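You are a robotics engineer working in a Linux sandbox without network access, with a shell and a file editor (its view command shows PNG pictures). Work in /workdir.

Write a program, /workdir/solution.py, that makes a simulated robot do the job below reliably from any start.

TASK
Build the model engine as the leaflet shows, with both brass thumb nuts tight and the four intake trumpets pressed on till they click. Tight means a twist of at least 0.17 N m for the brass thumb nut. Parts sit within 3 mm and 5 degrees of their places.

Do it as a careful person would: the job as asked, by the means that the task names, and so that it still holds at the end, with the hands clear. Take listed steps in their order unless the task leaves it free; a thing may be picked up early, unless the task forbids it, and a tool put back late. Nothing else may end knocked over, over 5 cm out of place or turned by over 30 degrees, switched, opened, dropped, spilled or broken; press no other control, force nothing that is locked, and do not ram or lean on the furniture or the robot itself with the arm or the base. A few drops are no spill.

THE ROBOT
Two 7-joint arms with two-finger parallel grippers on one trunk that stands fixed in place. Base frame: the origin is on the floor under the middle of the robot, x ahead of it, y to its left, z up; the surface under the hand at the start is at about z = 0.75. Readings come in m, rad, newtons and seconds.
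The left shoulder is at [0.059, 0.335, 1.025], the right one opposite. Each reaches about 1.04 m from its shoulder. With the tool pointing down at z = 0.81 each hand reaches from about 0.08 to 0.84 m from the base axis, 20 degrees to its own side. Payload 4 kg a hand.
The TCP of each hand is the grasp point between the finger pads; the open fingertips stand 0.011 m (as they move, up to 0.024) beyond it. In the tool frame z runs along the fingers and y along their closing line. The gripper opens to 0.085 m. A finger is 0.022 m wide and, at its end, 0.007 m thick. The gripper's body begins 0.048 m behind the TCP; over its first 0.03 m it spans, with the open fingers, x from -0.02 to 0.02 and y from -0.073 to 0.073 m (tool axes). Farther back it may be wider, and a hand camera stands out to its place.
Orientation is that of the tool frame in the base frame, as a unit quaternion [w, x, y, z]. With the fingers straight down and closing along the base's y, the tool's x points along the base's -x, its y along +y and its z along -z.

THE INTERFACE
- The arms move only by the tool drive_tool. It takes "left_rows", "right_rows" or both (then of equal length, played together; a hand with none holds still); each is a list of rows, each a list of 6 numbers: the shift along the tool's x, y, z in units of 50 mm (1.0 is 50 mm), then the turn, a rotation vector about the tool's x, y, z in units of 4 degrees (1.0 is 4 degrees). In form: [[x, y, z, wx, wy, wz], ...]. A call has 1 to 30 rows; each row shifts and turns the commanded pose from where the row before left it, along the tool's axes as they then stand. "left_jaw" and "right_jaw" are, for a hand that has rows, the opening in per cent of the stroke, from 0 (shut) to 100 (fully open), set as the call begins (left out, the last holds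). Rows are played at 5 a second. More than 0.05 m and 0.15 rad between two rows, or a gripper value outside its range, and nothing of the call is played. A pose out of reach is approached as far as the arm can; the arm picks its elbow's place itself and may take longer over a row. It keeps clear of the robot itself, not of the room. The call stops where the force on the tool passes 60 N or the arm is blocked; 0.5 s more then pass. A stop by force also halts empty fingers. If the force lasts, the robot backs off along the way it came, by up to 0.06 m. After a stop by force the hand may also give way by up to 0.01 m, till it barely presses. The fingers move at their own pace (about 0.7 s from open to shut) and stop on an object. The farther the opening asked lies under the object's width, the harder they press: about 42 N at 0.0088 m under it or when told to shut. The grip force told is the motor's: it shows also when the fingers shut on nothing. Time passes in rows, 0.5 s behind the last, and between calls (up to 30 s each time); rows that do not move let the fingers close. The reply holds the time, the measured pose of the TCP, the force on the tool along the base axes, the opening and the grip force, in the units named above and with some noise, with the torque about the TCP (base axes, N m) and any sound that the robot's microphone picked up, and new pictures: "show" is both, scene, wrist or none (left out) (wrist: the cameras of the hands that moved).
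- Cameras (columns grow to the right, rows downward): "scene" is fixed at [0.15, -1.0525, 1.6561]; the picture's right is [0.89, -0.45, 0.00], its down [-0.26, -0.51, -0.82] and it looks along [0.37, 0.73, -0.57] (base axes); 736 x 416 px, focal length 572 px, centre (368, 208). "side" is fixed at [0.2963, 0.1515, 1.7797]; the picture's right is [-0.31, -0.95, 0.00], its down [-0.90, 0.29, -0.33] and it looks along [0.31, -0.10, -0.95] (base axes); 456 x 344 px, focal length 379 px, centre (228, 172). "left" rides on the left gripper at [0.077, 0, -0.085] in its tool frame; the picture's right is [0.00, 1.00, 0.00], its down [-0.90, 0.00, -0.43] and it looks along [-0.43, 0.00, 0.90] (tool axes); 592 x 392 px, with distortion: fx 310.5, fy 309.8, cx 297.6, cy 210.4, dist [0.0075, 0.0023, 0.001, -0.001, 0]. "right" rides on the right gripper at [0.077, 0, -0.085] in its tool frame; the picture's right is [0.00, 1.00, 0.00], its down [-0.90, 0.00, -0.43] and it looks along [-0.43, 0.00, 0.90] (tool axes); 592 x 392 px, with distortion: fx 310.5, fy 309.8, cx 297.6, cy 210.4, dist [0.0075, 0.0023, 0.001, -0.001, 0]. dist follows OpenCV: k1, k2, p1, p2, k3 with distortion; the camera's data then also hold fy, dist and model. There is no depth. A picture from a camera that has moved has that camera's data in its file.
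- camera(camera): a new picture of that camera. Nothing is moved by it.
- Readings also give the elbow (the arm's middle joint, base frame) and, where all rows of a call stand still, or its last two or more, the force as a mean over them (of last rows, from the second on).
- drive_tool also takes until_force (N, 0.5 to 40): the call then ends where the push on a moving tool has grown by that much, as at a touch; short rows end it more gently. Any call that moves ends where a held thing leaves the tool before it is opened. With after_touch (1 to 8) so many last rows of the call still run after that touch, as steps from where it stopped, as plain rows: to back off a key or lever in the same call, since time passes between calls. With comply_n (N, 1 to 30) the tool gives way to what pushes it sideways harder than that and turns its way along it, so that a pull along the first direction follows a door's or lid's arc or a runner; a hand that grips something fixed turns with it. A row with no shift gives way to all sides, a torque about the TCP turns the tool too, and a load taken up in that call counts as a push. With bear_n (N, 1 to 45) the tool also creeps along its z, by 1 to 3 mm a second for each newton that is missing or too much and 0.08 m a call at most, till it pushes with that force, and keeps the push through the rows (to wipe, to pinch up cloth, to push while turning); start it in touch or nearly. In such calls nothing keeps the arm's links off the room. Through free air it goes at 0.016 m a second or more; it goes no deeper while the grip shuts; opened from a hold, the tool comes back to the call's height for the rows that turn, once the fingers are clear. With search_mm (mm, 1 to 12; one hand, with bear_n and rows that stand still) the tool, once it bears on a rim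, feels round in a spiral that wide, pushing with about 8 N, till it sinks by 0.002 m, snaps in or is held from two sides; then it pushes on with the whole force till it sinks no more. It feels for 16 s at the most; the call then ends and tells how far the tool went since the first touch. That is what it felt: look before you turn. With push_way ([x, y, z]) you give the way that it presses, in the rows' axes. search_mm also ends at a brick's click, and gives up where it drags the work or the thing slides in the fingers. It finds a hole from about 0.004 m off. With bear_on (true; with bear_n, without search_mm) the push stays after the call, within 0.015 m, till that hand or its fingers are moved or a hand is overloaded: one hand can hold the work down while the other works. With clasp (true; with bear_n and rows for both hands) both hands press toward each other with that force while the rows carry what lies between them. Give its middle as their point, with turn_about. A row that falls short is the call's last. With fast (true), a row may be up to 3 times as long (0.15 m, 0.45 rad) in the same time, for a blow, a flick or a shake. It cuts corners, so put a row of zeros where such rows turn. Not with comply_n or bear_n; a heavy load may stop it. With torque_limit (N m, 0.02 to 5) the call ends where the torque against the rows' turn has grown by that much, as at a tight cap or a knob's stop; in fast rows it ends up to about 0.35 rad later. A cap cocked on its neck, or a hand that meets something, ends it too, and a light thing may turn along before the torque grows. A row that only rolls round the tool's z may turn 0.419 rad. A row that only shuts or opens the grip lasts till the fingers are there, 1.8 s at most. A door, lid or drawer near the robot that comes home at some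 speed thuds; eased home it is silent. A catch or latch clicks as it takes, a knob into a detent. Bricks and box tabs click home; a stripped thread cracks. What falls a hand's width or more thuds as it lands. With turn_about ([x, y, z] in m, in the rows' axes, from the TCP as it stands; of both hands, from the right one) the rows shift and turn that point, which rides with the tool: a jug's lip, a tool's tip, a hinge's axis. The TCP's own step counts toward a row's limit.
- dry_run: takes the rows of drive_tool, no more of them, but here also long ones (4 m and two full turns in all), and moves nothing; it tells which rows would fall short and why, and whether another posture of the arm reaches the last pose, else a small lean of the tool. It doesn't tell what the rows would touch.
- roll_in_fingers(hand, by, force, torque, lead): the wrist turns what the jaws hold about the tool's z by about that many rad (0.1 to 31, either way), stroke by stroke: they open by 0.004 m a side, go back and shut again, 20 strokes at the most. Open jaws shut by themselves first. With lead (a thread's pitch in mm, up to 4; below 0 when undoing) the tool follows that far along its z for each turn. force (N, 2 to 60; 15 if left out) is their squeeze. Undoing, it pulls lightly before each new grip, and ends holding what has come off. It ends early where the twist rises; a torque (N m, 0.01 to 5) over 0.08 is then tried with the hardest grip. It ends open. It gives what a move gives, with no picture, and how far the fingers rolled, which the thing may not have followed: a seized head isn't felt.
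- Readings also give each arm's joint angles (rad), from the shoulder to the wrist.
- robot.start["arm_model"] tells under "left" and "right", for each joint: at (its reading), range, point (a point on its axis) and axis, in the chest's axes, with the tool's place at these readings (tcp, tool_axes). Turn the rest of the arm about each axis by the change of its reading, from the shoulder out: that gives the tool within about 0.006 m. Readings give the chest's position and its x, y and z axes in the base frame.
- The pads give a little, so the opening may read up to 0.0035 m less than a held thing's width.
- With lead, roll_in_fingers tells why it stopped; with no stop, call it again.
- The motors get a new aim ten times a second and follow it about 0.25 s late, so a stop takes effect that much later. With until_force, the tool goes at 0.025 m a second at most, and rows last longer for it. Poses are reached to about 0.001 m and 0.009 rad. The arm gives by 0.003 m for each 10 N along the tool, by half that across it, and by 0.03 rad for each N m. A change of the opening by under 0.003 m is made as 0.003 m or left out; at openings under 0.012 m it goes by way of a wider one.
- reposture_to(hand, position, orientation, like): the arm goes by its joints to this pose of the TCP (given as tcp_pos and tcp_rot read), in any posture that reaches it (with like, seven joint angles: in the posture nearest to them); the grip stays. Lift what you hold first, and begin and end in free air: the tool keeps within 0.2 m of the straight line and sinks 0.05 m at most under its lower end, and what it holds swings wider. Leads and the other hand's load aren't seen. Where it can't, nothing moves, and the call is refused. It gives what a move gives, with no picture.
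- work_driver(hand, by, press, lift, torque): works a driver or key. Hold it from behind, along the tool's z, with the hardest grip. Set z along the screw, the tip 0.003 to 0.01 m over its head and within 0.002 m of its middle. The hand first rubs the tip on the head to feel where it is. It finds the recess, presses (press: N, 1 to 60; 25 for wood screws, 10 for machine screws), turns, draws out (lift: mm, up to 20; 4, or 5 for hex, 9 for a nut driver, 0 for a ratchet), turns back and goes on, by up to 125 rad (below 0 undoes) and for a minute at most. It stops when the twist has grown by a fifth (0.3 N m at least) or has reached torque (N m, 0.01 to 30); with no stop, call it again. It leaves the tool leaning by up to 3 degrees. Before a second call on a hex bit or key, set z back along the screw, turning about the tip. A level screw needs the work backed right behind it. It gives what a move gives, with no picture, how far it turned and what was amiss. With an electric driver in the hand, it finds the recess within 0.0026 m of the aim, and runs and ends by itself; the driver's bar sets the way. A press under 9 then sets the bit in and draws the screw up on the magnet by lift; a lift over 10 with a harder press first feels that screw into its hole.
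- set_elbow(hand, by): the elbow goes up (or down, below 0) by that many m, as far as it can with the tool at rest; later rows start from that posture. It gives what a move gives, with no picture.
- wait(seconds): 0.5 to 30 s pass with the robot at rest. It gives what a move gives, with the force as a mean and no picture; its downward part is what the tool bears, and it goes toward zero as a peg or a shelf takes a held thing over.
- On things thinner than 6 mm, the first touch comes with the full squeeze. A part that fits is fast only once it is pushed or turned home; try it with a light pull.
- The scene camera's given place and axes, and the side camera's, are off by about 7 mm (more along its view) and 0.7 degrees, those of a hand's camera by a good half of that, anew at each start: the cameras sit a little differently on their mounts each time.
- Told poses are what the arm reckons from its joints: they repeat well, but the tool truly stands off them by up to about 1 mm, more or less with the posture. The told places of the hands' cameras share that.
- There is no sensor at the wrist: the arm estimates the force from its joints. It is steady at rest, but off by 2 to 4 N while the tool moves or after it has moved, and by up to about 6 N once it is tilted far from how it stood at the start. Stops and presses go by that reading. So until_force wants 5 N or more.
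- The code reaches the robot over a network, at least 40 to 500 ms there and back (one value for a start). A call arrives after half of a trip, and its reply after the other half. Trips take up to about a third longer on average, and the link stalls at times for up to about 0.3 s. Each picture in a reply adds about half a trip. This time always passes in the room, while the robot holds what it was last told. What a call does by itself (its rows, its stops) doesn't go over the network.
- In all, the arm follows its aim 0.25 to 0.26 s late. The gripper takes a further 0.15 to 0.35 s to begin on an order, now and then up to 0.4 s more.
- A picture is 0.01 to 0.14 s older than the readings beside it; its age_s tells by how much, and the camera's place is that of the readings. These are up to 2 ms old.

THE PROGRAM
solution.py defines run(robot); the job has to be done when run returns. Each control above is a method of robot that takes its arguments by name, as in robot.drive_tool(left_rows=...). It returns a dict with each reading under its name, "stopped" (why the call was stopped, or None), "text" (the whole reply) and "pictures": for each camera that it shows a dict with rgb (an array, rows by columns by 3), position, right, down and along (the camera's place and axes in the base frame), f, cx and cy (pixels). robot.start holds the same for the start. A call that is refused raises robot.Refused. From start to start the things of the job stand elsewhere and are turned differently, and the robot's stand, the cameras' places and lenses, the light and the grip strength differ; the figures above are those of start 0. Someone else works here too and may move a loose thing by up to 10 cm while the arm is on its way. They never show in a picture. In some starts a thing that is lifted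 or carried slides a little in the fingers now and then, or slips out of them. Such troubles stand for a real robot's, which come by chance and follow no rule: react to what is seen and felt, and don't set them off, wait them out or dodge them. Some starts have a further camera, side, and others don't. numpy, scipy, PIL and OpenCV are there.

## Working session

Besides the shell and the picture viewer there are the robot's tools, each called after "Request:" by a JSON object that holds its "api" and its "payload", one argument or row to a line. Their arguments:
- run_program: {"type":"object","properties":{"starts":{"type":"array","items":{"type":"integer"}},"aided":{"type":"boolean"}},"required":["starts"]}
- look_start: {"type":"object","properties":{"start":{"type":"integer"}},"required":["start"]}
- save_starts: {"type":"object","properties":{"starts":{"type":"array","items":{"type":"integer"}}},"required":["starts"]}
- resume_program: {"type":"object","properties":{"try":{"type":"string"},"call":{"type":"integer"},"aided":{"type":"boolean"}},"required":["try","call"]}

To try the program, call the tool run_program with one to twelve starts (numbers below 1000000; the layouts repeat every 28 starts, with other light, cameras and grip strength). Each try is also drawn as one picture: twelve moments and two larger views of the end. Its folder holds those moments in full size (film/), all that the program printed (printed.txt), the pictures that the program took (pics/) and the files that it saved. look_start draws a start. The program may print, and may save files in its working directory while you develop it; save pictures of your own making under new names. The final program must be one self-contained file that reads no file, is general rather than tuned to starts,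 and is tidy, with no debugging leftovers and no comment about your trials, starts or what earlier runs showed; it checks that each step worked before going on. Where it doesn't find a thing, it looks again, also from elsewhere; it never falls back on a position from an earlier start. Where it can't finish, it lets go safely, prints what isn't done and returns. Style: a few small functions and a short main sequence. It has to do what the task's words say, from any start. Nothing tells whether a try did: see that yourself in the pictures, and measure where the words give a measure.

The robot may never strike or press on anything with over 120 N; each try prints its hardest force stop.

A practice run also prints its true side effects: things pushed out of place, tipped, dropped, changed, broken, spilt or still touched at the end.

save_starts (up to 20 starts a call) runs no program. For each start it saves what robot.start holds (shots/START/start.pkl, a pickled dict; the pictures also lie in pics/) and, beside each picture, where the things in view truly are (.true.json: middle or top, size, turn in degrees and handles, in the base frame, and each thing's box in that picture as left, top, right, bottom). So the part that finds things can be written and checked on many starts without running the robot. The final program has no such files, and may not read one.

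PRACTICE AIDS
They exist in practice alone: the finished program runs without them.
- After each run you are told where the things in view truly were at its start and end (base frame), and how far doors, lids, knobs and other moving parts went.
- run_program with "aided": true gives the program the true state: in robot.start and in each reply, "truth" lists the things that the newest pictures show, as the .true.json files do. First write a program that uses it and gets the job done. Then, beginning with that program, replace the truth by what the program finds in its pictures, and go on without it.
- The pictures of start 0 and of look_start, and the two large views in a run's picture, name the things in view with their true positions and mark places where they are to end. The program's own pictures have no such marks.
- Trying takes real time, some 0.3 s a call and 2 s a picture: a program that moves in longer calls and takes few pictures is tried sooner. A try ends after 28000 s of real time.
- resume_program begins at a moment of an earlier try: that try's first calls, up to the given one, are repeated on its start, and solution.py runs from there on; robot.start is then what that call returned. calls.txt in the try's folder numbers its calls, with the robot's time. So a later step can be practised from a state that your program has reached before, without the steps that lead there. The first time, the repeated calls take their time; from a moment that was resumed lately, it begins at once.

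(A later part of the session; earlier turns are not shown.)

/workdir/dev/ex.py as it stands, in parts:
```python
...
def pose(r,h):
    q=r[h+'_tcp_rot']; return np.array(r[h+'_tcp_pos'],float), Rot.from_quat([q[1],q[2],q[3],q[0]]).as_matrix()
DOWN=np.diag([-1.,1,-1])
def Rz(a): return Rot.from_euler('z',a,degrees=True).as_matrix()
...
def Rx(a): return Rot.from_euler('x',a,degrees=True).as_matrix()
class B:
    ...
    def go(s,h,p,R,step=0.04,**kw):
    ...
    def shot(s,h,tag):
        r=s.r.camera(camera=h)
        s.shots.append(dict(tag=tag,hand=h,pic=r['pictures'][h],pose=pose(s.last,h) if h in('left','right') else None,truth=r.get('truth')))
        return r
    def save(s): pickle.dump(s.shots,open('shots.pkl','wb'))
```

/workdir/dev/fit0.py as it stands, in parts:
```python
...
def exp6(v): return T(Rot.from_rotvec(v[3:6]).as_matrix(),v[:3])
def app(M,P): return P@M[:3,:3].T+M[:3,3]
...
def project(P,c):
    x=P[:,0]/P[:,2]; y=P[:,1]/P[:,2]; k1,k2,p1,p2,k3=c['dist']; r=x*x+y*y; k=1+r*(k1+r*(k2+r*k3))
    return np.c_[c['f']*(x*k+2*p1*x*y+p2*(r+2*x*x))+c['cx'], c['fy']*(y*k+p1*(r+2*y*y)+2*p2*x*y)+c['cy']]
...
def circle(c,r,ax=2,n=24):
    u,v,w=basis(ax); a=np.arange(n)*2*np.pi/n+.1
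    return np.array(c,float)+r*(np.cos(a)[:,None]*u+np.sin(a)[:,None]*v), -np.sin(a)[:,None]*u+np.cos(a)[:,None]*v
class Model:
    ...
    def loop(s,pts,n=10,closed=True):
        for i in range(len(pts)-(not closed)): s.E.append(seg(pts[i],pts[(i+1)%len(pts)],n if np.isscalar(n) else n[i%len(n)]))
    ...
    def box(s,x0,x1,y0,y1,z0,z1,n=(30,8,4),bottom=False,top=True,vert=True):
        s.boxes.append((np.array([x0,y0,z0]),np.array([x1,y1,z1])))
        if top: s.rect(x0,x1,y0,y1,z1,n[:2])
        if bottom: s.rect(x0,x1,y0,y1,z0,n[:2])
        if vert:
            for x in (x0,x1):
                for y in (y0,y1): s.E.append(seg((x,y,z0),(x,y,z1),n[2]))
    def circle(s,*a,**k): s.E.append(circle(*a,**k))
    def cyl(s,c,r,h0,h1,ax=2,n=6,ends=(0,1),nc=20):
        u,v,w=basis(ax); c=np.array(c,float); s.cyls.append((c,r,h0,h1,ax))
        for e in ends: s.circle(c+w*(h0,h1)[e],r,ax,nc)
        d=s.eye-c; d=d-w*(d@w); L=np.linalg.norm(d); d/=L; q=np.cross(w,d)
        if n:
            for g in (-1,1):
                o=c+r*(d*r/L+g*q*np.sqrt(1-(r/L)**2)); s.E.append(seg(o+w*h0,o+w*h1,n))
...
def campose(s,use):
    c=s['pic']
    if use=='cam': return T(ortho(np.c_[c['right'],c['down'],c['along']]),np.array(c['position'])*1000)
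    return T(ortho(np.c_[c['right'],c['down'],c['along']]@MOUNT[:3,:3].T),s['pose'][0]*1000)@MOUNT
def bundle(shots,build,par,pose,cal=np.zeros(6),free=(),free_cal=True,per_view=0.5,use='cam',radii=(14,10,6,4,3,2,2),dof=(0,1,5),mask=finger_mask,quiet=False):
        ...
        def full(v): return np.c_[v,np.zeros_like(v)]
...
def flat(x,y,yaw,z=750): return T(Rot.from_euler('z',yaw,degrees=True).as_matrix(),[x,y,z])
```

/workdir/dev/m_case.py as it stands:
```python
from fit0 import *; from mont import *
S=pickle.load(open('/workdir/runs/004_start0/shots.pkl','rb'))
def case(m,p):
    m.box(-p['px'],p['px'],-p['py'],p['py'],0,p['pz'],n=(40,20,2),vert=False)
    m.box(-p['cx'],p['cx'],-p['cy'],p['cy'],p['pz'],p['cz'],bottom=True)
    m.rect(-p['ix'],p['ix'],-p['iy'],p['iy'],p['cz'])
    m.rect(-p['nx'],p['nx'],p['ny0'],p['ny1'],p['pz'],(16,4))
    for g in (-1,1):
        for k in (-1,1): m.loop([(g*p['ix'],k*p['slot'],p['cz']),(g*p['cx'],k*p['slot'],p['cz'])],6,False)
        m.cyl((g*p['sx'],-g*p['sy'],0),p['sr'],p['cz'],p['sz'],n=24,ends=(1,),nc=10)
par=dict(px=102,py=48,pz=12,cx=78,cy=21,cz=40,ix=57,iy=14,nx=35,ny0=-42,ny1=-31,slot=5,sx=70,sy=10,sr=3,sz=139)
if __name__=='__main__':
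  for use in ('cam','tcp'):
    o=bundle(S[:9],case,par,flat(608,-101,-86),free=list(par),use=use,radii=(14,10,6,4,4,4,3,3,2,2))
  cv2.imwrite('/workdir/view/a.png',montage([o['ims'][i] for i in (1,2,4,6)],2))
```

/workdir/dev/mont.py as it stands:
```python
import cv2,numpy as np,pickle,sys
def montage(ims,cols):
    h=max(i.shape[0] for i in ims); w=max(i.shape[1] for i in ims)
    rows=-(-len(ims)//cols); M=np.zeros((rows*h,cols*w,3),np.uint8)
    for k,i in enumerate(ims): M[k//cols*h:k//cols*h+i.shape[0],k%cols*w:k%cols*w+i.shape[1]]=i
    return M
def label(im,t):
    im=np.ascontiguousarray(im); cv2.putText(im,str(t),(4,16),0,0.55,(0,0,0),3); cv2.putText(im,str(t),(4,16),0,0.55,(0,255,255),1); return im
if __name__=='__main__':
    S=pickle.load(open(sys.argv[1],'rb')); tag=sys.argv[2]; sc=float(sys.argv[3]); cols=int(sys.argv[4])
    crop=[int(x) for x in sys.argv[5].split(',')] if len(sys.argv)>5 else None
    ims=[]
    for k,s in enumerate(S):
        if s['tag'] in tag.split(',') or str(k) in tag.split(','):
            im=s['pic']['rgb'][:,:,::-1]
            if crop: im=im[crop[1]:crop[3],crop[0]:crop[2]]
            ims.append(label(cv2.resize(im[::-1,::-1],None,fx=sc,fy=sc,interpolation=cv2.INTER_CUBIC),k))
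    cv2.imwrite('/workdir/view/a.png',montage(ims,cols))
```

View /workdir/view/a.png

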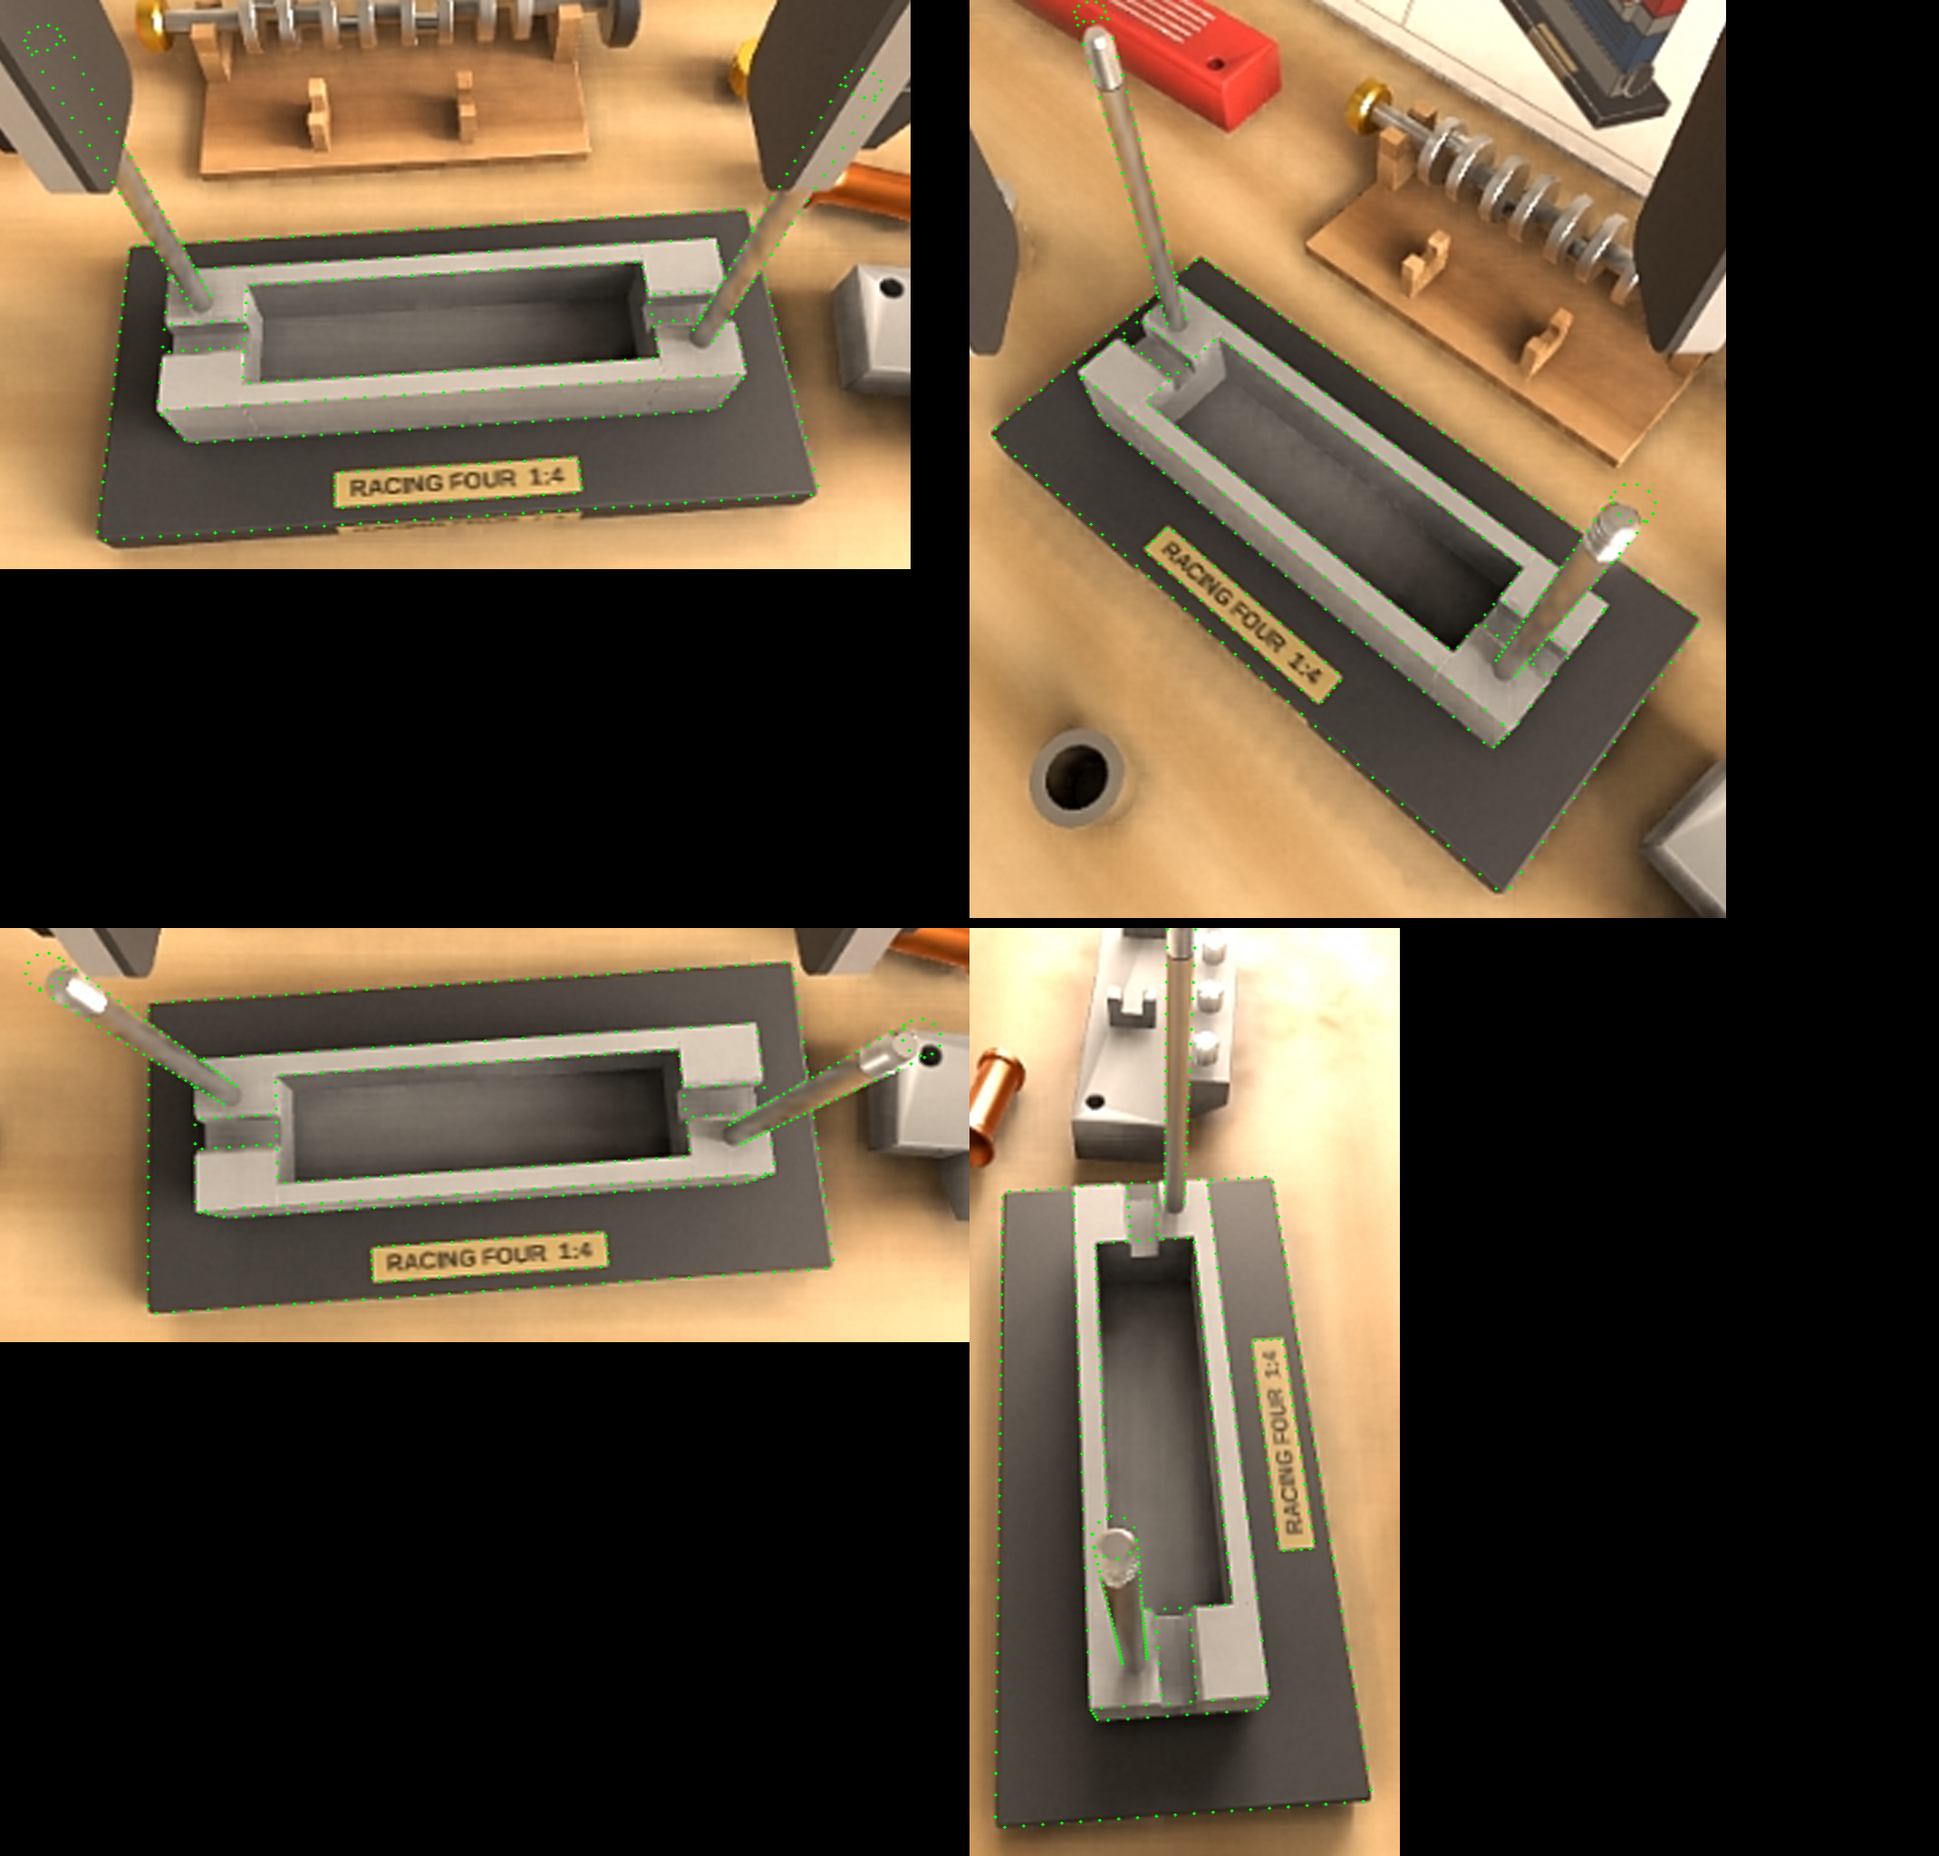

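```bash
cd /workdir/dev; cat > m_all.py <<'E'
from m_case import *
def shrink(im,w=1500):
    f=min(1,w/im.shape[1]); return cv2.resize(im,None,fx=f,fy=f,interpolation=cv2.INTER_AREA)
RAD=(14,10,6,4,4,4,3,3,2,2)
o=bundle(S[:9],case,par,flat(608,-101,-86),free=[k for k in par if k not in('px','cx','sz')],radii=RAD); cal=o['cal']
def head(m,p):
    m.box(-78,78,-p['hy'],p['hy'],0,p['hz'],bottom=True)
    m.box(-p['sx'],p['sx'],-p['sy'],-p['hy'],p['s0'],p['sz'],n=(24,6,2),bottom=True)
    for g in (-1,1):
        m.circle((g*p['ox'],-g*p['oy'],p['hz']),p['or'])
        for k in (-1,1): m.box(g*p['bx']-p['bt'],g*p['bx']+p['bt'],min(k*p['b0'],k*p['b1']),max(k*p['b0'],k*p['b1']),p['hz'],p['bz'],n=(3,3,4))
        for k in (-1,1): m.loop([(g*p['bx']+k*p['bt'],-p['b0'],p['bf']),(g*p['bx']+k*p['bt'],p['b0'],p['bf'])],4,False)
    for k in (-1.5,-.5,.5,1.5):
        m.cyl((k*p['pitch'],-p['gy'],0),p['gr'],p['sz'],p['gz']-1,n=4,ends=(0,)); m.circle((k*p['pitch'],-p['gy'],p['gz']),p['gt'])
hp=dict(hy=18,hz=20,sx=55,sy=39,s0=4,sz=18,ox=68,oy=10,bx=26,bt=3,b0=4,b1=9,bz=33,bf=26,pitch=28,gy=29,gr=5,gz=26,gt=4); hp['or']=3.5
o=bundle([S[i] for i in (11,12,13,14,15,16,17,18,19,20)],head,hp,flat(602-0.5+-10.5*-1,-327,-91),cal,free=list(hp),free_cal=False,radii=(24,)+RAD+(2,2))
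ims=[o['ims'][i] for i in (1,2)]
def block(m,p):
    m.box(-78,78,-p['hy'],p['hy'],0,p['hz'],bottom=True)
    for g in (-1,1): m.circle((g*p['ox'],-g*p['oy'],p['hz']),p['or'])
    for k in (-1.5,-.5,.5,1.5): m.circle((k*p['pitch'],0,p['hz']),p['br'],n=40)
bp=dict(hy=18,hz=40,ox=68,oy=10,pitch=27,br=12); bp['or']=3.5
o=bundle(S[43:51],block,bp,flat(449,158,-156),free=list(bp),radii=(24,)+RAD); cl=o['cal']; ims+=[o['ims'][4]]
def cover(m,p):
    m.box(-78,78,-p['hy'],p['hy'],0,p['hz'],bottom=True)
    for g in (-1,1): m.circle((g*p['ox'],-g*p['oy'],p['hz']),p['or'])
cp=dict(hy=17,hz=23.5,ox=68,oy=10); cp['or']=3.5
o=bundle(S[51:56],cover,cp,flat(715,133,-84),cl,free_cal=False,free=list(cp),radii=RAD); ims+=[o['ims'][1]]
cv2.imwrite('/workdir/view/a.png',shrink(montage(ims,2),1700)); pickle.dump((cal,cl),open('cal0.pkl','wb'))
E
python3 m_all.py
```

```text
med res 0.132 n 4047 pose [ 606.9  -100.86  750.  ] [-86.39   0.     0.  ]
cal [-0.95  1.54  6.16] [-0.164  0.214  0.102] view sd [0.04 0.12 0.11]
{'py': ((47.96), (0.07)), 'pz': ((14.04), (0.39)), 'cy': ((21.03), (0.05)), 'cz': ((42.5), (0.36)), 'ix': ((55.88), (0.14)), 'iy': ((14.96), (0.05)), 'nx': ((35.14), (0.17)), 'ny0': ((-43.03), (0.12)), 'ny1': ((-32.87), (0.12)), 'slot': ((4.17), (0.11)), 'sx': ((68.06), (0.11)), 'sy': ((10.01), (0.06)), 'sr': ((2.95), (0.04))}
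med res 0.311 n 3844 pose [ 613.35 -322.49  750.  ] [-95.43   0.     0.  ]
cal [-0.95  1.54  6.16] [-0.164  0.214  0.102] view sd [0.45 0.33 0.12]
{'hy': ((17.49), (0.05)), 'hz': ((18.95), (0.31)), 'sx': ((53.8), (0.21)), 'sy': ((38.72), (0.1)), 's0': ((8.49), (0.38)), 'sz': ((18.96), (0.31)), 'ox': ((67.68), (0.2)), 'oy': ((10.1), (0.14)), 'bx': ((25.5), (0.09)), 'bt': ((4.37), (0.08)), 'b0': ((4.43), (0.12)), 'b1': ((8.55), (0.12)), 'bz': ((31.94), (0.34)), 'bf': ((25.77), (0.52)), 'pitch': ((27.92), (0.08)), 'gy': ((28.85), (0.1)), 'gr': ((4.69), (0.07)), 'gz': ((25.73), (0.32)), 'gt': ((4.25), (0.06)), 'or': ((3.75), (0.1))}
med res 0.208 n 2422 pose [448.68 159.59 750.  ] [-156.34    0.      0.  ]
cal [ 5.07  1.81 -7.9 ] [-0.185 -0.756  0.472] view sd [0.19 0.21 0.19]
{'hy': ((17.45), (0.05)), 'hz': ((39.99), (0.27)), 'ox': ((68.23), (0.09)), 'oy': ((9.98), (0.09)), 'pitch': ((28.19), (0.04)), 'br': ((12.91), (0.03)), 'or': ((3.37), (0.05))}
med res 0.26 n 732 pose [714.78 134.59 750.  ] [-84.36   0.     0.  ]
cal [ 5.07  1.81 -7.9 ] [-0.185 -0.756  0.472] view sd [0.22 0.26 0.1 ]
{'hy': ((15.77), (0.07)), 'hz': ((24.42), (0.21)), 'ox': ((67.92), (0.13)), 'oy': ((10.37), (0.15)), 'or': ((3.31), (0.08))}
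```

View /workdir/view/a.png

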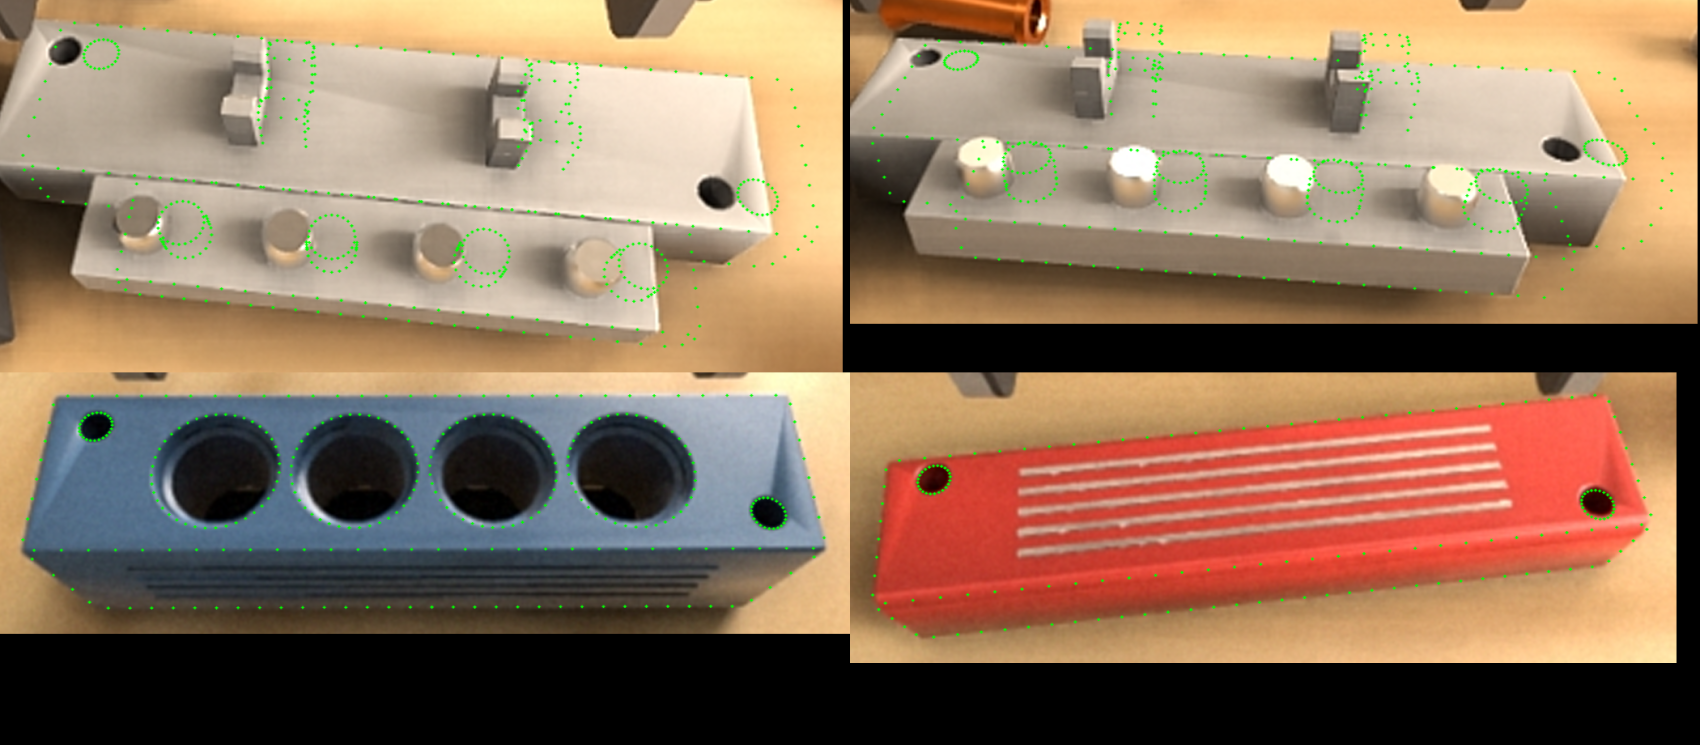

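```bash
cd /workdir/dev; cat > m_2.py <<'E'
from m_case import *
def shrink(im,w=1500):
    f=min(1,w/im.shape[1]); return cv2.resize(im,None,fx=f,fy=f,interpolation=cv2.INTER_AREA)
RAD=(14,10,6,4,4,4,3,3,2,2); cal,cl=pickle.load(open('cal0.pkl','rb'))
def head(m,p):
    m.box(-78,78,-p['hy'],p['hy'],0,p['hz'],bottom=True)
    m.box(-p['sx'],p['sx'],-p['sy'],-p['hy'],p['s0'],p['sz'],n=(24,6,2),bottom=True)
    for g in (-1,1):
        m.circle((g*p['ox'],-g*p['oy'],p['hz']),p['or'])
        for k in (-1,1): m.box(g*p['bx']-p['bt'],g*p['bx']+p['bt'],min(k*p['b0'],k*p['b1']),max(k*p['b0'],k*p['b1']),p['hz'],p['bz'],n=(3,3,4))
        for k in (-1,1): m.loop([(g*p['bx']+k*p['bt'],-p['b0'],p['bf']),(g*p['bx']+k*p['bt'],p['b0'],p['bf'])],4,False)
    for k in (-1.5,-.5,.5,1.5):
        m.cyl((k*p['pitch'],-p['gy'],0),p['gr'],p['sz'],p['gz']-1,n=4,ends=(0,)); m.circle((k*p['pitch'],-p['gy'],p['gz']),p['gt'])
hp=dict(hy=17.5,hz=20,sx=55,sy=39,s0=8,sz=20,ox=68,oy=10,bx=26,bt=3,b0=4,b1=9,bz=33,bf=26,pitch=28,gy=29,gr=5,gz=27,gt=4.2); hp['or']=3.5
if __name__=='__main__':
  o=bundle([S[i] for i in (11,12,13,14,15,16,17,18,19,20)],head,hp,flat(614,-313,-95.4),cal,free=list(hp),free_cal=False,radii=RAD+(2,2))
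  ims=[o['ims'][i] for i in (2,3)]
  cv2.imwrite('/workdir/view/b.png',shrink(montage(ims,2),1500))
  def plan(k,pose,z,x0,x1,y0,y1,sc,cal):
    X,Y=np.meshgrid(np.arange(x0,x1,1/sc),np.arange(y1,y0,-1/sc)); M=np.linalg.inv(campose(S[k],'cam')@exp6(cal))@pose
    uv=project(app(M,np.c_[X.ravel(),Y.ravel(),np.full(X.size,z)]),S[k]['pic']).astype(np.float32).reshape(*X.shape,2)
    im=cv2.remap(S[k]['pic']['rgb'][:,:,::-1],uv[...,0],uv[...,1],cv2.INTER_CUBIC)
    for x in range(x0,x1):
        if x%5==0: cv2.line(im,(int((x-x0)*sc),0),(int((x-x0)*sc),8),(255,0,0))
        if x%10==0: cv2.putText(im,str(x),(int((x-x0)*sc)-8,22),0,.4,(255,0,0))
    for y in range(y0,y1):
        if y%5==0: cv2.line(im,(0,int((y1-y)*sc)),(8,int((y1-y)*sc)),(255,0,0)); cv2.putText(im,str(y),(10,int((y1-y)*sc)+4),0,.4,(255,0,0))
    return im
  ims=[plan(28,flat(742,-79,-87),25,-95,95,-22,22,8,cal),plan(29,flat(742,-79,-87),25,-95,95,-22,22,8,cal),
   np.hstack([plan(25,flat(755,-395,-49),7,-58,58,-14,14,8,cal),plan(42,flat(480,12,-152),10,-30,30,-14,14,8,cal)])]
  cv2.imwrite('/workdir/view/a.png',montage(ims,1))
E
python3 m_2.py
```

```text
med res 0.177 n 4864 pose [ 614.44 -313.91  750.  ] [-95.45   0.     0.  ]
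cal [-0.95  1.54  6.16] [-0.164  0.214  0.102] view sd [0.12 0.31 0.13]
{'hy': ((17.6), (0.04)), 'hz': ((18.29), (0.19)), 'sx': ((54.88), (0.09)), 'sy': ((38.91), (0.06)), 's0': ((7.78), (0.29)), 'sz': ((18.39), (0.21)), 'ox': ((68.08), (0.08)), 'oy': ((10.09), (0.07)), 'bx': ((26.03), (0.04)), 'bt': ((2.92), (0.04)), 'b0': ((3.8), (0.07)), 'b1': ((8.99), (0.05)), 'bz': ((31.51), (0.21)), 'bf': ((25.19), (0.3)), 'pitch': ((28.05), (0.04)), 'gy': ((29.03), (0.05)), 'gr': ((4.94), (0.04)), 'gz': ((25.91), (0.2)), 'gt': ((3.97), (0.03)), 'or': ((3.43), (0.04))}
```

View /workdir/view/a.png

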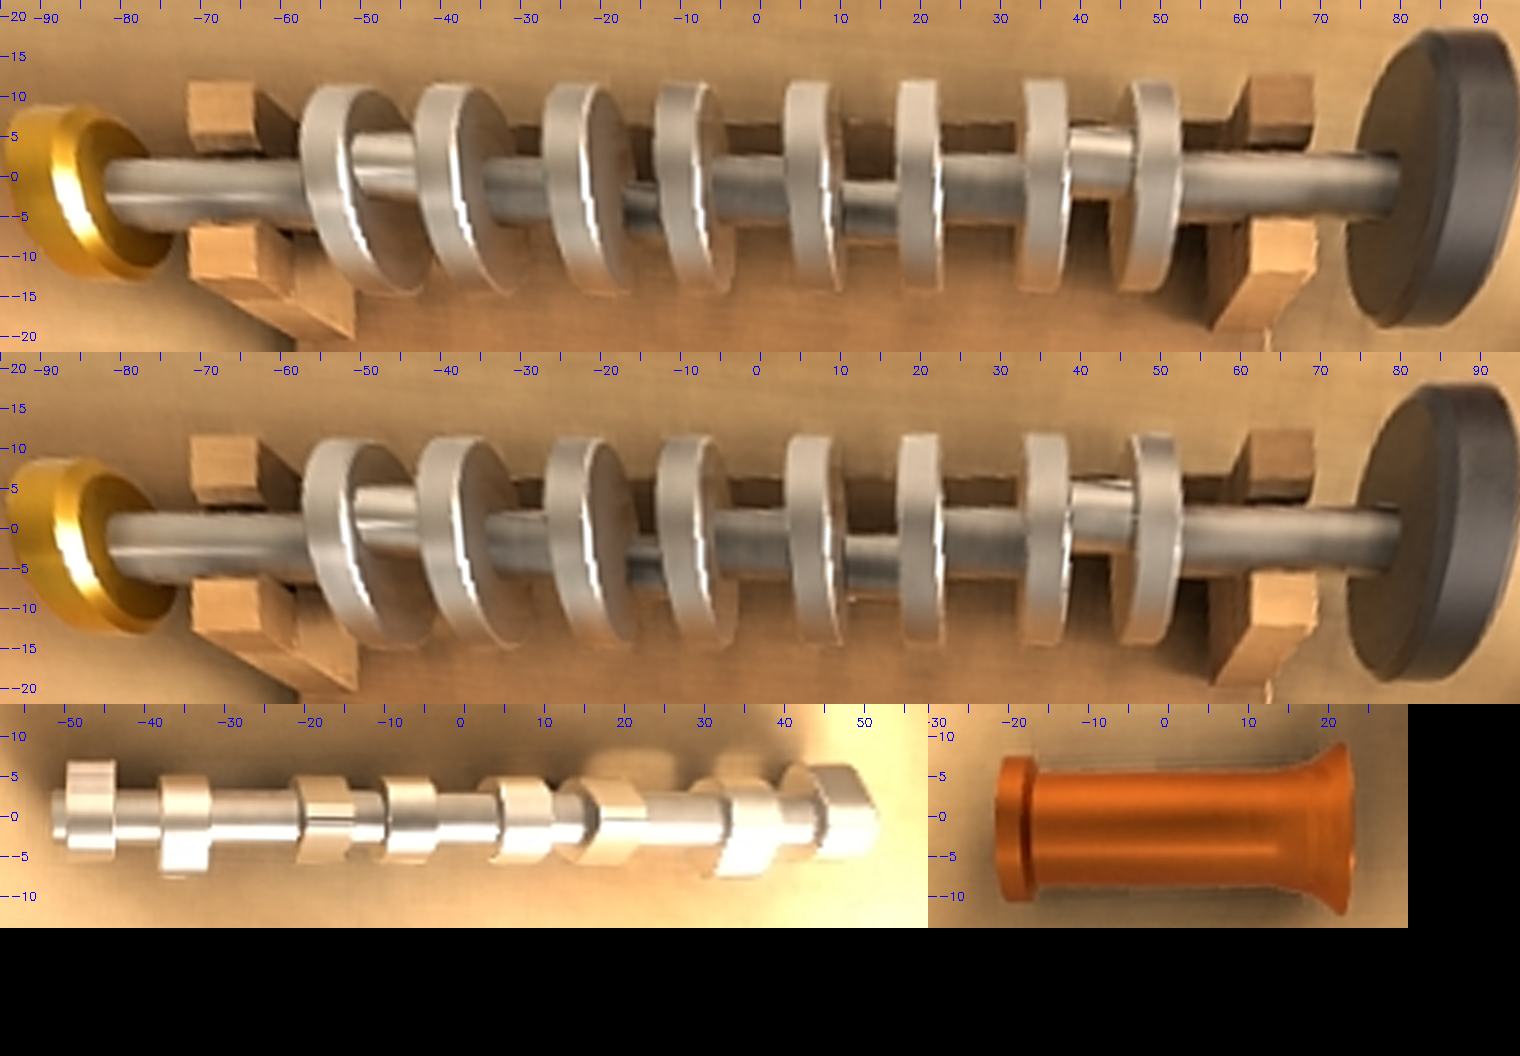

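```bash
cd /workdir; cat > solution.py <<'E'
import sys; sys.path.insert(0,'/workdir/dev')
from ex import *
def rel(b,h):
    s=b.shots[-1]; p,R=s['pose']; c=s['pic']; return np.round(R.T@(c['position']-p)*1000,2)
def run(robot):
    b=B(robot)
    for j in (100,75,50,25,0,100):
        b.last=robot.drive_tool(left_rows=[[0]*6]*2,right_rows=[[0]*6]*2,left_jaw=j,right_jaw=j)
        for h in ('left','right'):
            b.shot(h,'fing'); b.shots[-1]['w']=b.last[h+'_gripper_width']; print(j,h,b.last['t'],b.last[h+'_gripper_width'],b.last[h+'_gripper_force'],b.last[h+'_tcp_pos'],b.shots[-1]['pic']['position'],rel(b,h))
    r=robot.dry_run(right_rows=[[-8,0,0,0,0,0],[0,0,1,0,0,-30],[8,0,0,0,0,0]]); print(r)
    r=robot.dry_run(right_rows=[[-1,0,0,0,0,0],[0,0,1,0,0,30]]); print(r)
    for i in range(5): b.go('right',[0.55,-0.1,0.95],DOWN)
    for d in (0.2,0.2,0.2,-0.2,-0.2,-0.2,-0.2,0.5,0.5,-1):
        b.last=robot.drive_tool(right_rows=[[d/50,0,0,0,0,0]]); print(d,b.last['t'],b.last['right_tcp_pos'],b.last['right_tcp_rot'],b.last['right_wrist_force'])
    for i in range(3):
        b.last=robot.wait(seconds=1); b.shot('right','w'); print(b.last['right_tcp_pos'],b.shots[-1]['pic']['position'],rel(b,'right'),b.last['right_wrist_force'])
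    print(b.last['text'])
    b.go('right',[0.58,-0.12,0.93],DOWN)
    b.go('left',[0.50,0.10,1.03],Rx(-80)@DOWN)
    for yaw in (0,-45,-90,-135,-180):
        b.go('right',[0.58,-0.12,0.93],Rz(yaw)@DOWN,right_jaw=100 if yaw>-100 else 35); b.shot('left','hand'); b.shots[-1]['other']=pose(b.last,'right')
    for yaw in (-225,-270,-300):
        b.go('right',[0.58,-0.12,0.93],Rz(yaw)@DOWN); b.shot('left','hand'); b.shots[-1]['other']=pose(b.last,'right')
    b.save()
E
```

```text
(no output)
```

Request:
{"api": "run_program", "payload": {
  "starts": [0]
}}

```text
start 0: the program ran to its end; ended at 52 s after 59 calls; force stops 0; side effects: none; picture: runs/005_start0/film.png
truly, at the start (base frame, m): engine crankcase middle [0.608, -0.101, 0.82], turned -86.0 degrees; crankshaft middle [0.742, -0.079, 0.775], turned -87.0 degrees; cylinder block middle [0.449, 0.158, 0.77], turned -156.0 degrees; cylinder liner middle [0.835, 0.236, 0.764], turned 45.0 degrees; cylinder liner middle [0.816, 0.186, 0.764], turned 139.0 degrees; cylinder liner middle [0.605, 0.067, 0.764], turned -81.0 degrees; cylinder liner middle [0.51, -0.11, 0.764], turned -155.0 degrees; cylinder head middle [0.604, -0.304, 0.767], turned -95.0 degrees; camshaft middle [0.755, -0.395, 0.757], turned -49.0 degrees; cam cover middle [0.715, 0.133, 0.762], turned -84.0 degrees; brass thumb nut middle [0.726, -0.218, 0.757], turned -43.0 degrees; brass thumb nut middle [0.45, -0.212, 0.757], turned 15.0 degrees; intake trumpet middle [0.48, 0.012, 0.76], turned -62.0 degrees; intake trumpet middle [0.727, -0.303, 0.76], turned 102.0 degrees; intake trumpet middle [0.673, -0.247, 0.76], turned 165.0 degrees; intake trumpet middle [0.796, -0.32, 0.76], turned 82.0 degrees
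truly, at the end (base frame, m): engine crankcase middle [0.608, -0.101, 0.82], turned -86.0 degrees; crankshaft middle [0.742, -0.079, 0.775], turned -87.0 degrees; cylinder block middle [0.449, 0.158, 0.77], turned -156.0 degrees; cylinder liner middle [0.835, 0.236, 0.764], turned 45.0 degrees; cylinder liner middle [0.816, 0.186, 0.764], turned 139.0 degrees; cylinder liner middle [0.605, 0.067, 0.764], turned -81.0 degrees; cylinder liner middle [0.51, -0.11, 0.764], turned -155.0 degrees; cylinder head middle [0.604, -0.304, 0.767], turned -95.0 degrees; camshaft middle [0.755, -0.395, 0.757], turned -49.0 degrees; cam cover middle [0.715, 0.133, 0.762], turned -84.0 degrees; brass thumb nut middle [0.726, -0.218, 0.757], turned -43.0 degrees; brass thumb nut middle [0.45, -0.212, 0.757], turned 15.0 degrees; intake trumpet middle [0.48, 0.012, 0.76], turned -62.0 degrees; intake trumpet middle [0.727, -0.303, 0.76], turned 102.0 degrees; intake trumpet middle [0.673, -0.247, 0.76], turned 165.0 degrees; intake trumpet middle [0.796, -0.32, 0.76], turned 82.0 degrees
02] [ 0.4731 -0.1     1.0345] [ 77.7   0.2 -84.3] [-1.1, -0.5, 0.2]
t: 31.2
left_tcp_pos: [0.506, 0.1985, 1.0159]
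left_tcp_rot: [0.0, -0.002, 1.0, 0.0]
left_wrist_force: [0.0, -0.7, 0.8]
left_mean force: [0.1, -0.76, 0.78]
left_ft_torque: [0.06, -0.09, -0.02]
left_gripper_width: 0.0853
left_gripper_force: 0.1
left_joint angles: [-0.201, 0.513, -0.785, 1.435, 0.365, 1.346, 2.536]
left_elbow: [0.2569, 0.377, 1.3941]
right_tcp_pos: [0.5508, -0.1002, 0.9502]
right_tcp_rot: [0.0, 0.0, 1.0, 0.0]
right_wrist_force: [-1.1, -0.5, 0.2]
right_mean force: [-1.0, -0.38, 0.15]
right_ft_torque: [0.08, -0.11, -0.11]
right_gripper_width: 0.0853
right_gripper_force: 0.0
right_joint angles: [0.023, 0.77, -0.829, 1.269, 0.555, 1.333, 2.309]
right_elbow: [0.3488, -0.3312, 1.33]
chest position: [-0.0001, 0.0, 1.0247]
chest axes: [[1.0, 0.0, 0.0], [0.0, 1.0, 0.0], [0.0, 0.0, 1.0]]
right n 2 t 32.5 p [ 0.5799 -0.12    0.9296] err [-0.1  0.  -0.4] [0.11 0.11 0.  ] None [-0.003, 0.827, -0.81, 1.223, 0.579, 1.323, 2.367] [0.0, 0.9, -0.1] 0.0853
left n 11 t 35.3 p [0.4996 0.1    1.0301] err [-0.4  0.   0.1] [-0.18 -0.24 -0.1 ] None [-0.88, 1.489, -1.628, 1.824, 0.241, 0.656, 2.854] [-0.4, 2.2, -1.6] 0.0853
right n 1 t 36.1 p [ 0.58   -0.1201  0.9304] err [ 0.  -0.1  0.4] [0. 0. 0.] None [-0.003, 0.826, -0.81, 1.222, 0.579, 1.325, 2.367] [0.3, 1.3, -0.6] 0.0853
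right n 7 t 38.4 p [ 0.5805 -0.1201  0.9294] err [ 0.5 -0.1 -0.6] [-0.06  0.15 -0.18] None [0.073, 0.777, -0.621, 1.222, 0.44, 1.279, 1.67] [-0.3, 0.9, -0.2] 0.0853
right n 7 t 40.6 p [ 0.5798 -0.1198  0.9304] err [-0.2  0.2  0.4] [-0.41  0.08  0.32] None [0.166, 0.731, -0.431, 1.229, 0.305, 1.246, 0.979] [0.9, 0.4, 0.0] 0.0853
right n 7 t 42.9 p [ 0.5797 -0.12    0.9297] err [-0.3  0.  -0.3] [ 0.3  -0.12 -0.18] None [0.253, 0.7, -0.241, 1.246, 0.162, 1.21, 0.286] [0.4, 1.1, -0.3] 0.03
right n 7 t 45.1 p [ 0.5798 -0.12    0.9292] err [-0.2  0.  -0.8] [0.   0.   0.11] None [0.358, 0.688, -0.047, 1.246, 0.033, 1.208, -0.403] [0.0, 0.2, 0.3] 0.03
right n 7 t 47.4 p [ 0.5792 -0.1198  0.931 ] err [-0.8  0.2  1. ] [ 0.02 -0.26  0.23] None [0.461, 0.681, 0.145, 1.255, -0.098, 1.21, -1.094] [0.2, -0.5, -1.6] 0.03
right n 7 t 49.7 p [ 0.5802 -0.1192  0.9297] err [ 0.2  0.8 -0.3] [-0.24  0.08 -0.32] None [0.564, 0.698, 0.34, 1.25, -0.227, 1.232, -1.798] [-0.6, 0.0, 0.6] 0.03
right n 4 t 51.4 p [ 0.5799 -0.1204  0.93  ] err [-0.1 -0.4  0. ] [-0.06  0.1  -0.1 ] None [0.627, 0.71, 0.468, 1.257, -0.312, 1.246, -2.255] [0.2, -0.9, -0.4] 0.03
```

```bash
cd /workdir; head -36 runs/005_start0/printed.txt | cut -c1-900; python3 dev/mont.py runs/005_start0/shots.pkl 0,4,8 1 3; cp view/a.png view/b.png; python3 dev/mont.py runs/005_start0/shots.pkl hand 0.75 4;  python3 -c "
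import cv2,sys; sys.path.insert(0,'dev'); import numpy as np
a=cv2.imread('view/a.png'); b=cv2.imread('view/b.png'); cv2.imwrite('view/a.png',np.vstack([b,a]))"
```

```text
100 left 1.5 0.0853 0.0 [0.506, 0.1984, 1.0159] [0.4292 0.1983 1.1004] [ 76.8    0.21 -84.5 ]
100 right 1.5 0.0853 0.0 [0.5004, -0.2112, 1.0148] [ 0.4228 -0.2107  1.0988] [ 77.6   0.5 -84. ]
75 left 3.6 0.0645 0.2 [0.506, 0.1984, 1.0159] [0.4292 0.1983 1.1004] [ 76.8    0.21 -84.5 ]
75 right 3.6 0.0645 0.0 [0.5005, -0.211, 1.0148] [ 0.4228 -0.2107  1.0988] [ 77.7   0.3 -84. ]
50 left 5.6 0.0424 0.0 [0.506, 0.1984, 1.0159] [0.4292 0.1983 1.1004] [ 76.8    0.21 -84.5 ]
50 right 5.6 0.0421 0.1 [0.5005, -0.211, 1.0148] [ 0.4228 -0.2107  1.0988] [ 77.7   0.3 -84. ]
25 left 7.5 0.0213 0.1 [0.506, 0.1984, 1.0159] [0.4292 0.1983 1.1004] [ 76.8    0.21 -84.5 ]
25 right 7.5 0.0213 0.0 [0.5005, -0.211, 1.0148] [ 0.4228 -0.2107  1.0988] [ 77.7   0.3 -84. ]
0 left 9.5 0.0 30.5 [0.506, 0.1984, 1.0159] [0.4292 0.1983 1.1004] [ 76.8    0.21 -84.5 ]
0 right 9.5 0.0 31.6 [0.5005, -0.211, 1.0148] [ 0.4228 -0.2107  1.0988] [ 77.7   0.3 -84. ]
100 left 12.0 0.0853 0.0 [0.506, 0.1985, 1.0159] [0.4292 0.1984 1.1004] [ 76.8    0.21 -84.5 ]
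100 right 12.0 0.0853 0.0 [0.5005, -0.211, 1.0148] [ 0.4228 -0.2107  1.0988] [ 77.7   0.3 -84. ]
{'stopped': None, 'text': 'right hand would fall short: row 1, 2, 3 (row 1: joint 4 at its end (1 is at the shoulder); short by 0.179 m and 0.0 rad; no clear posture reaches the last pose from here)', 'right hand would fall short': 'row 1, 2, 3 (row 1: joint 4 at its end (1 is at the shoulder); short by 0.179 m and 0.0 rad; no clear posture reaches the last pose from here)', 'pictures': {}}
{'stopped': None, 'text': 'every row is in reach', 'every row is in reach': '', 'pictures': {}}
right n 4 t 14.1 p [ 0.5498 -0.0998  0.9497] err [-0.2  0.2 -0.3] [-0.23  0.23  0.  ] None [0.026, 0.77, -0.829, 1.269, 0.555, 1.337, 2.307] [-0.4, -1.0, -0.4] 0.0853
right n 1 t 14.9 p [ 0.5504 -0.1009  0.9502] err [ 0.4 -0.9  0.2] [0. 0. 0.] None [0.021, 0.768, -0.831, 1.272, 0.555, 1.332, 2.309] [0.0, -0.8, -0.4] 0.0853
right n 1 t 15.8 p [ 0.5499 -0.0994  0.9499] err [-0.1  0.6 -0.1] [0. 0. 0.] None [0.024, 0.768, -0.829, 1.272, 0.555, 1.332, 2.306] [0.0, -0.9, -0.5] 0.0853
right n 1 t 16.6 p [ 0.5495 -0.1003  0.9498] err [-0.5 -0.3 -0.2] [ 0.46 -0.23  0.  ] None [0.014, 0.764, -0.834, 1.285, 0.553, 1.318, 2.307] [-0.4, 0.3, -0.3] 0.0853
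right n 1 t 17.5 p [ 0.55   -0.0998  0.9504] err [0.  0.2 0.4] [0. 0. 0.] None [0.023, 0.768, -0.829, 1.272, 0.555, 1.333, 2.307] [-0.8, 0.1, -0.3] 0.0853
0.2 18.3 [0.55, -0.0998, 0.9502] [0.0, 0.0, 1.0, 0.0] [-0.8, 0.1, -0.1]
0.2 19.2 [0.55, -0.0998, 0.9503] [0.0, 0.0, 1.0, 0.0] [-0.7, 0.0, -0.2]
0.2 20.0 [0.55, -0.0998, 0.9503] [0.0, 0.0, 1.0, 0.0] [-0.7, 0.1, -0.1]
-0.2 20.8 [0.55, -0.0998, 0.9503] [0.0, 0.0, 1.0, 0.0] [-0.7, 0.1, -0.2]
-0.2 21.7 [0.55, -0.0998, 0.9503] [0.0, 0.0, 1.0, 0.0] [-0.7, 0.1, -0.2]
-0.2 22.5 [0.55, -0.0998, 0.9503] [0.0, 0.0, 1.0, 0.0] [-0.7, 0.1, -0.4]
-0.2 23.4 [0.551, -0.1005, 0.9506] [0.0, 0.0, 1.0, 0.0] [-1.3, -0.6, -0.1]
0.5 24.2 [0.55, -0.0997, 0.9505] [0.0, -0.001, 1.0, 0.0] [-0.3, -1.2, 0.1]
0.5 25.1 [0.5501, -0.0997, 0.9506] [0.0, 0.0, 1.0, 0.0] [-0.3, -1.3, 0.0]
-1 25.9 [0.5509, -0.1001, 0.9504] [0.0, 0.0, 1.0, 0.0] [-1.0, -0.5, 0.1]
[0.5508, -0.1002, 0.9502] [ 0.4731 -0.1     1.0345] [ 77.7   0.2 -84.3] [-0.9, -0.5, 0.2]
[0.5508, -0.1002, 0.9502] [ 0.4731 -0.1     1.0345] [ 77.7   0.2 -84.3] [-1.1, -0.4, 0.1]
[0.5508, -0.1002, 0.9502] [ 0.4731 -0.1     1.0345] [ 77.7   0.2 -84.3] [-1.1, -0.5, 0.2]
t: 31.2
left_tcp_pos: [0.506, 0.1985, 1.0159]
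left_tcp_rot: [0.0, -0.002, 1.0, 0.0]
left_wrist_force: [0.0, -0.7, 0.8]
```

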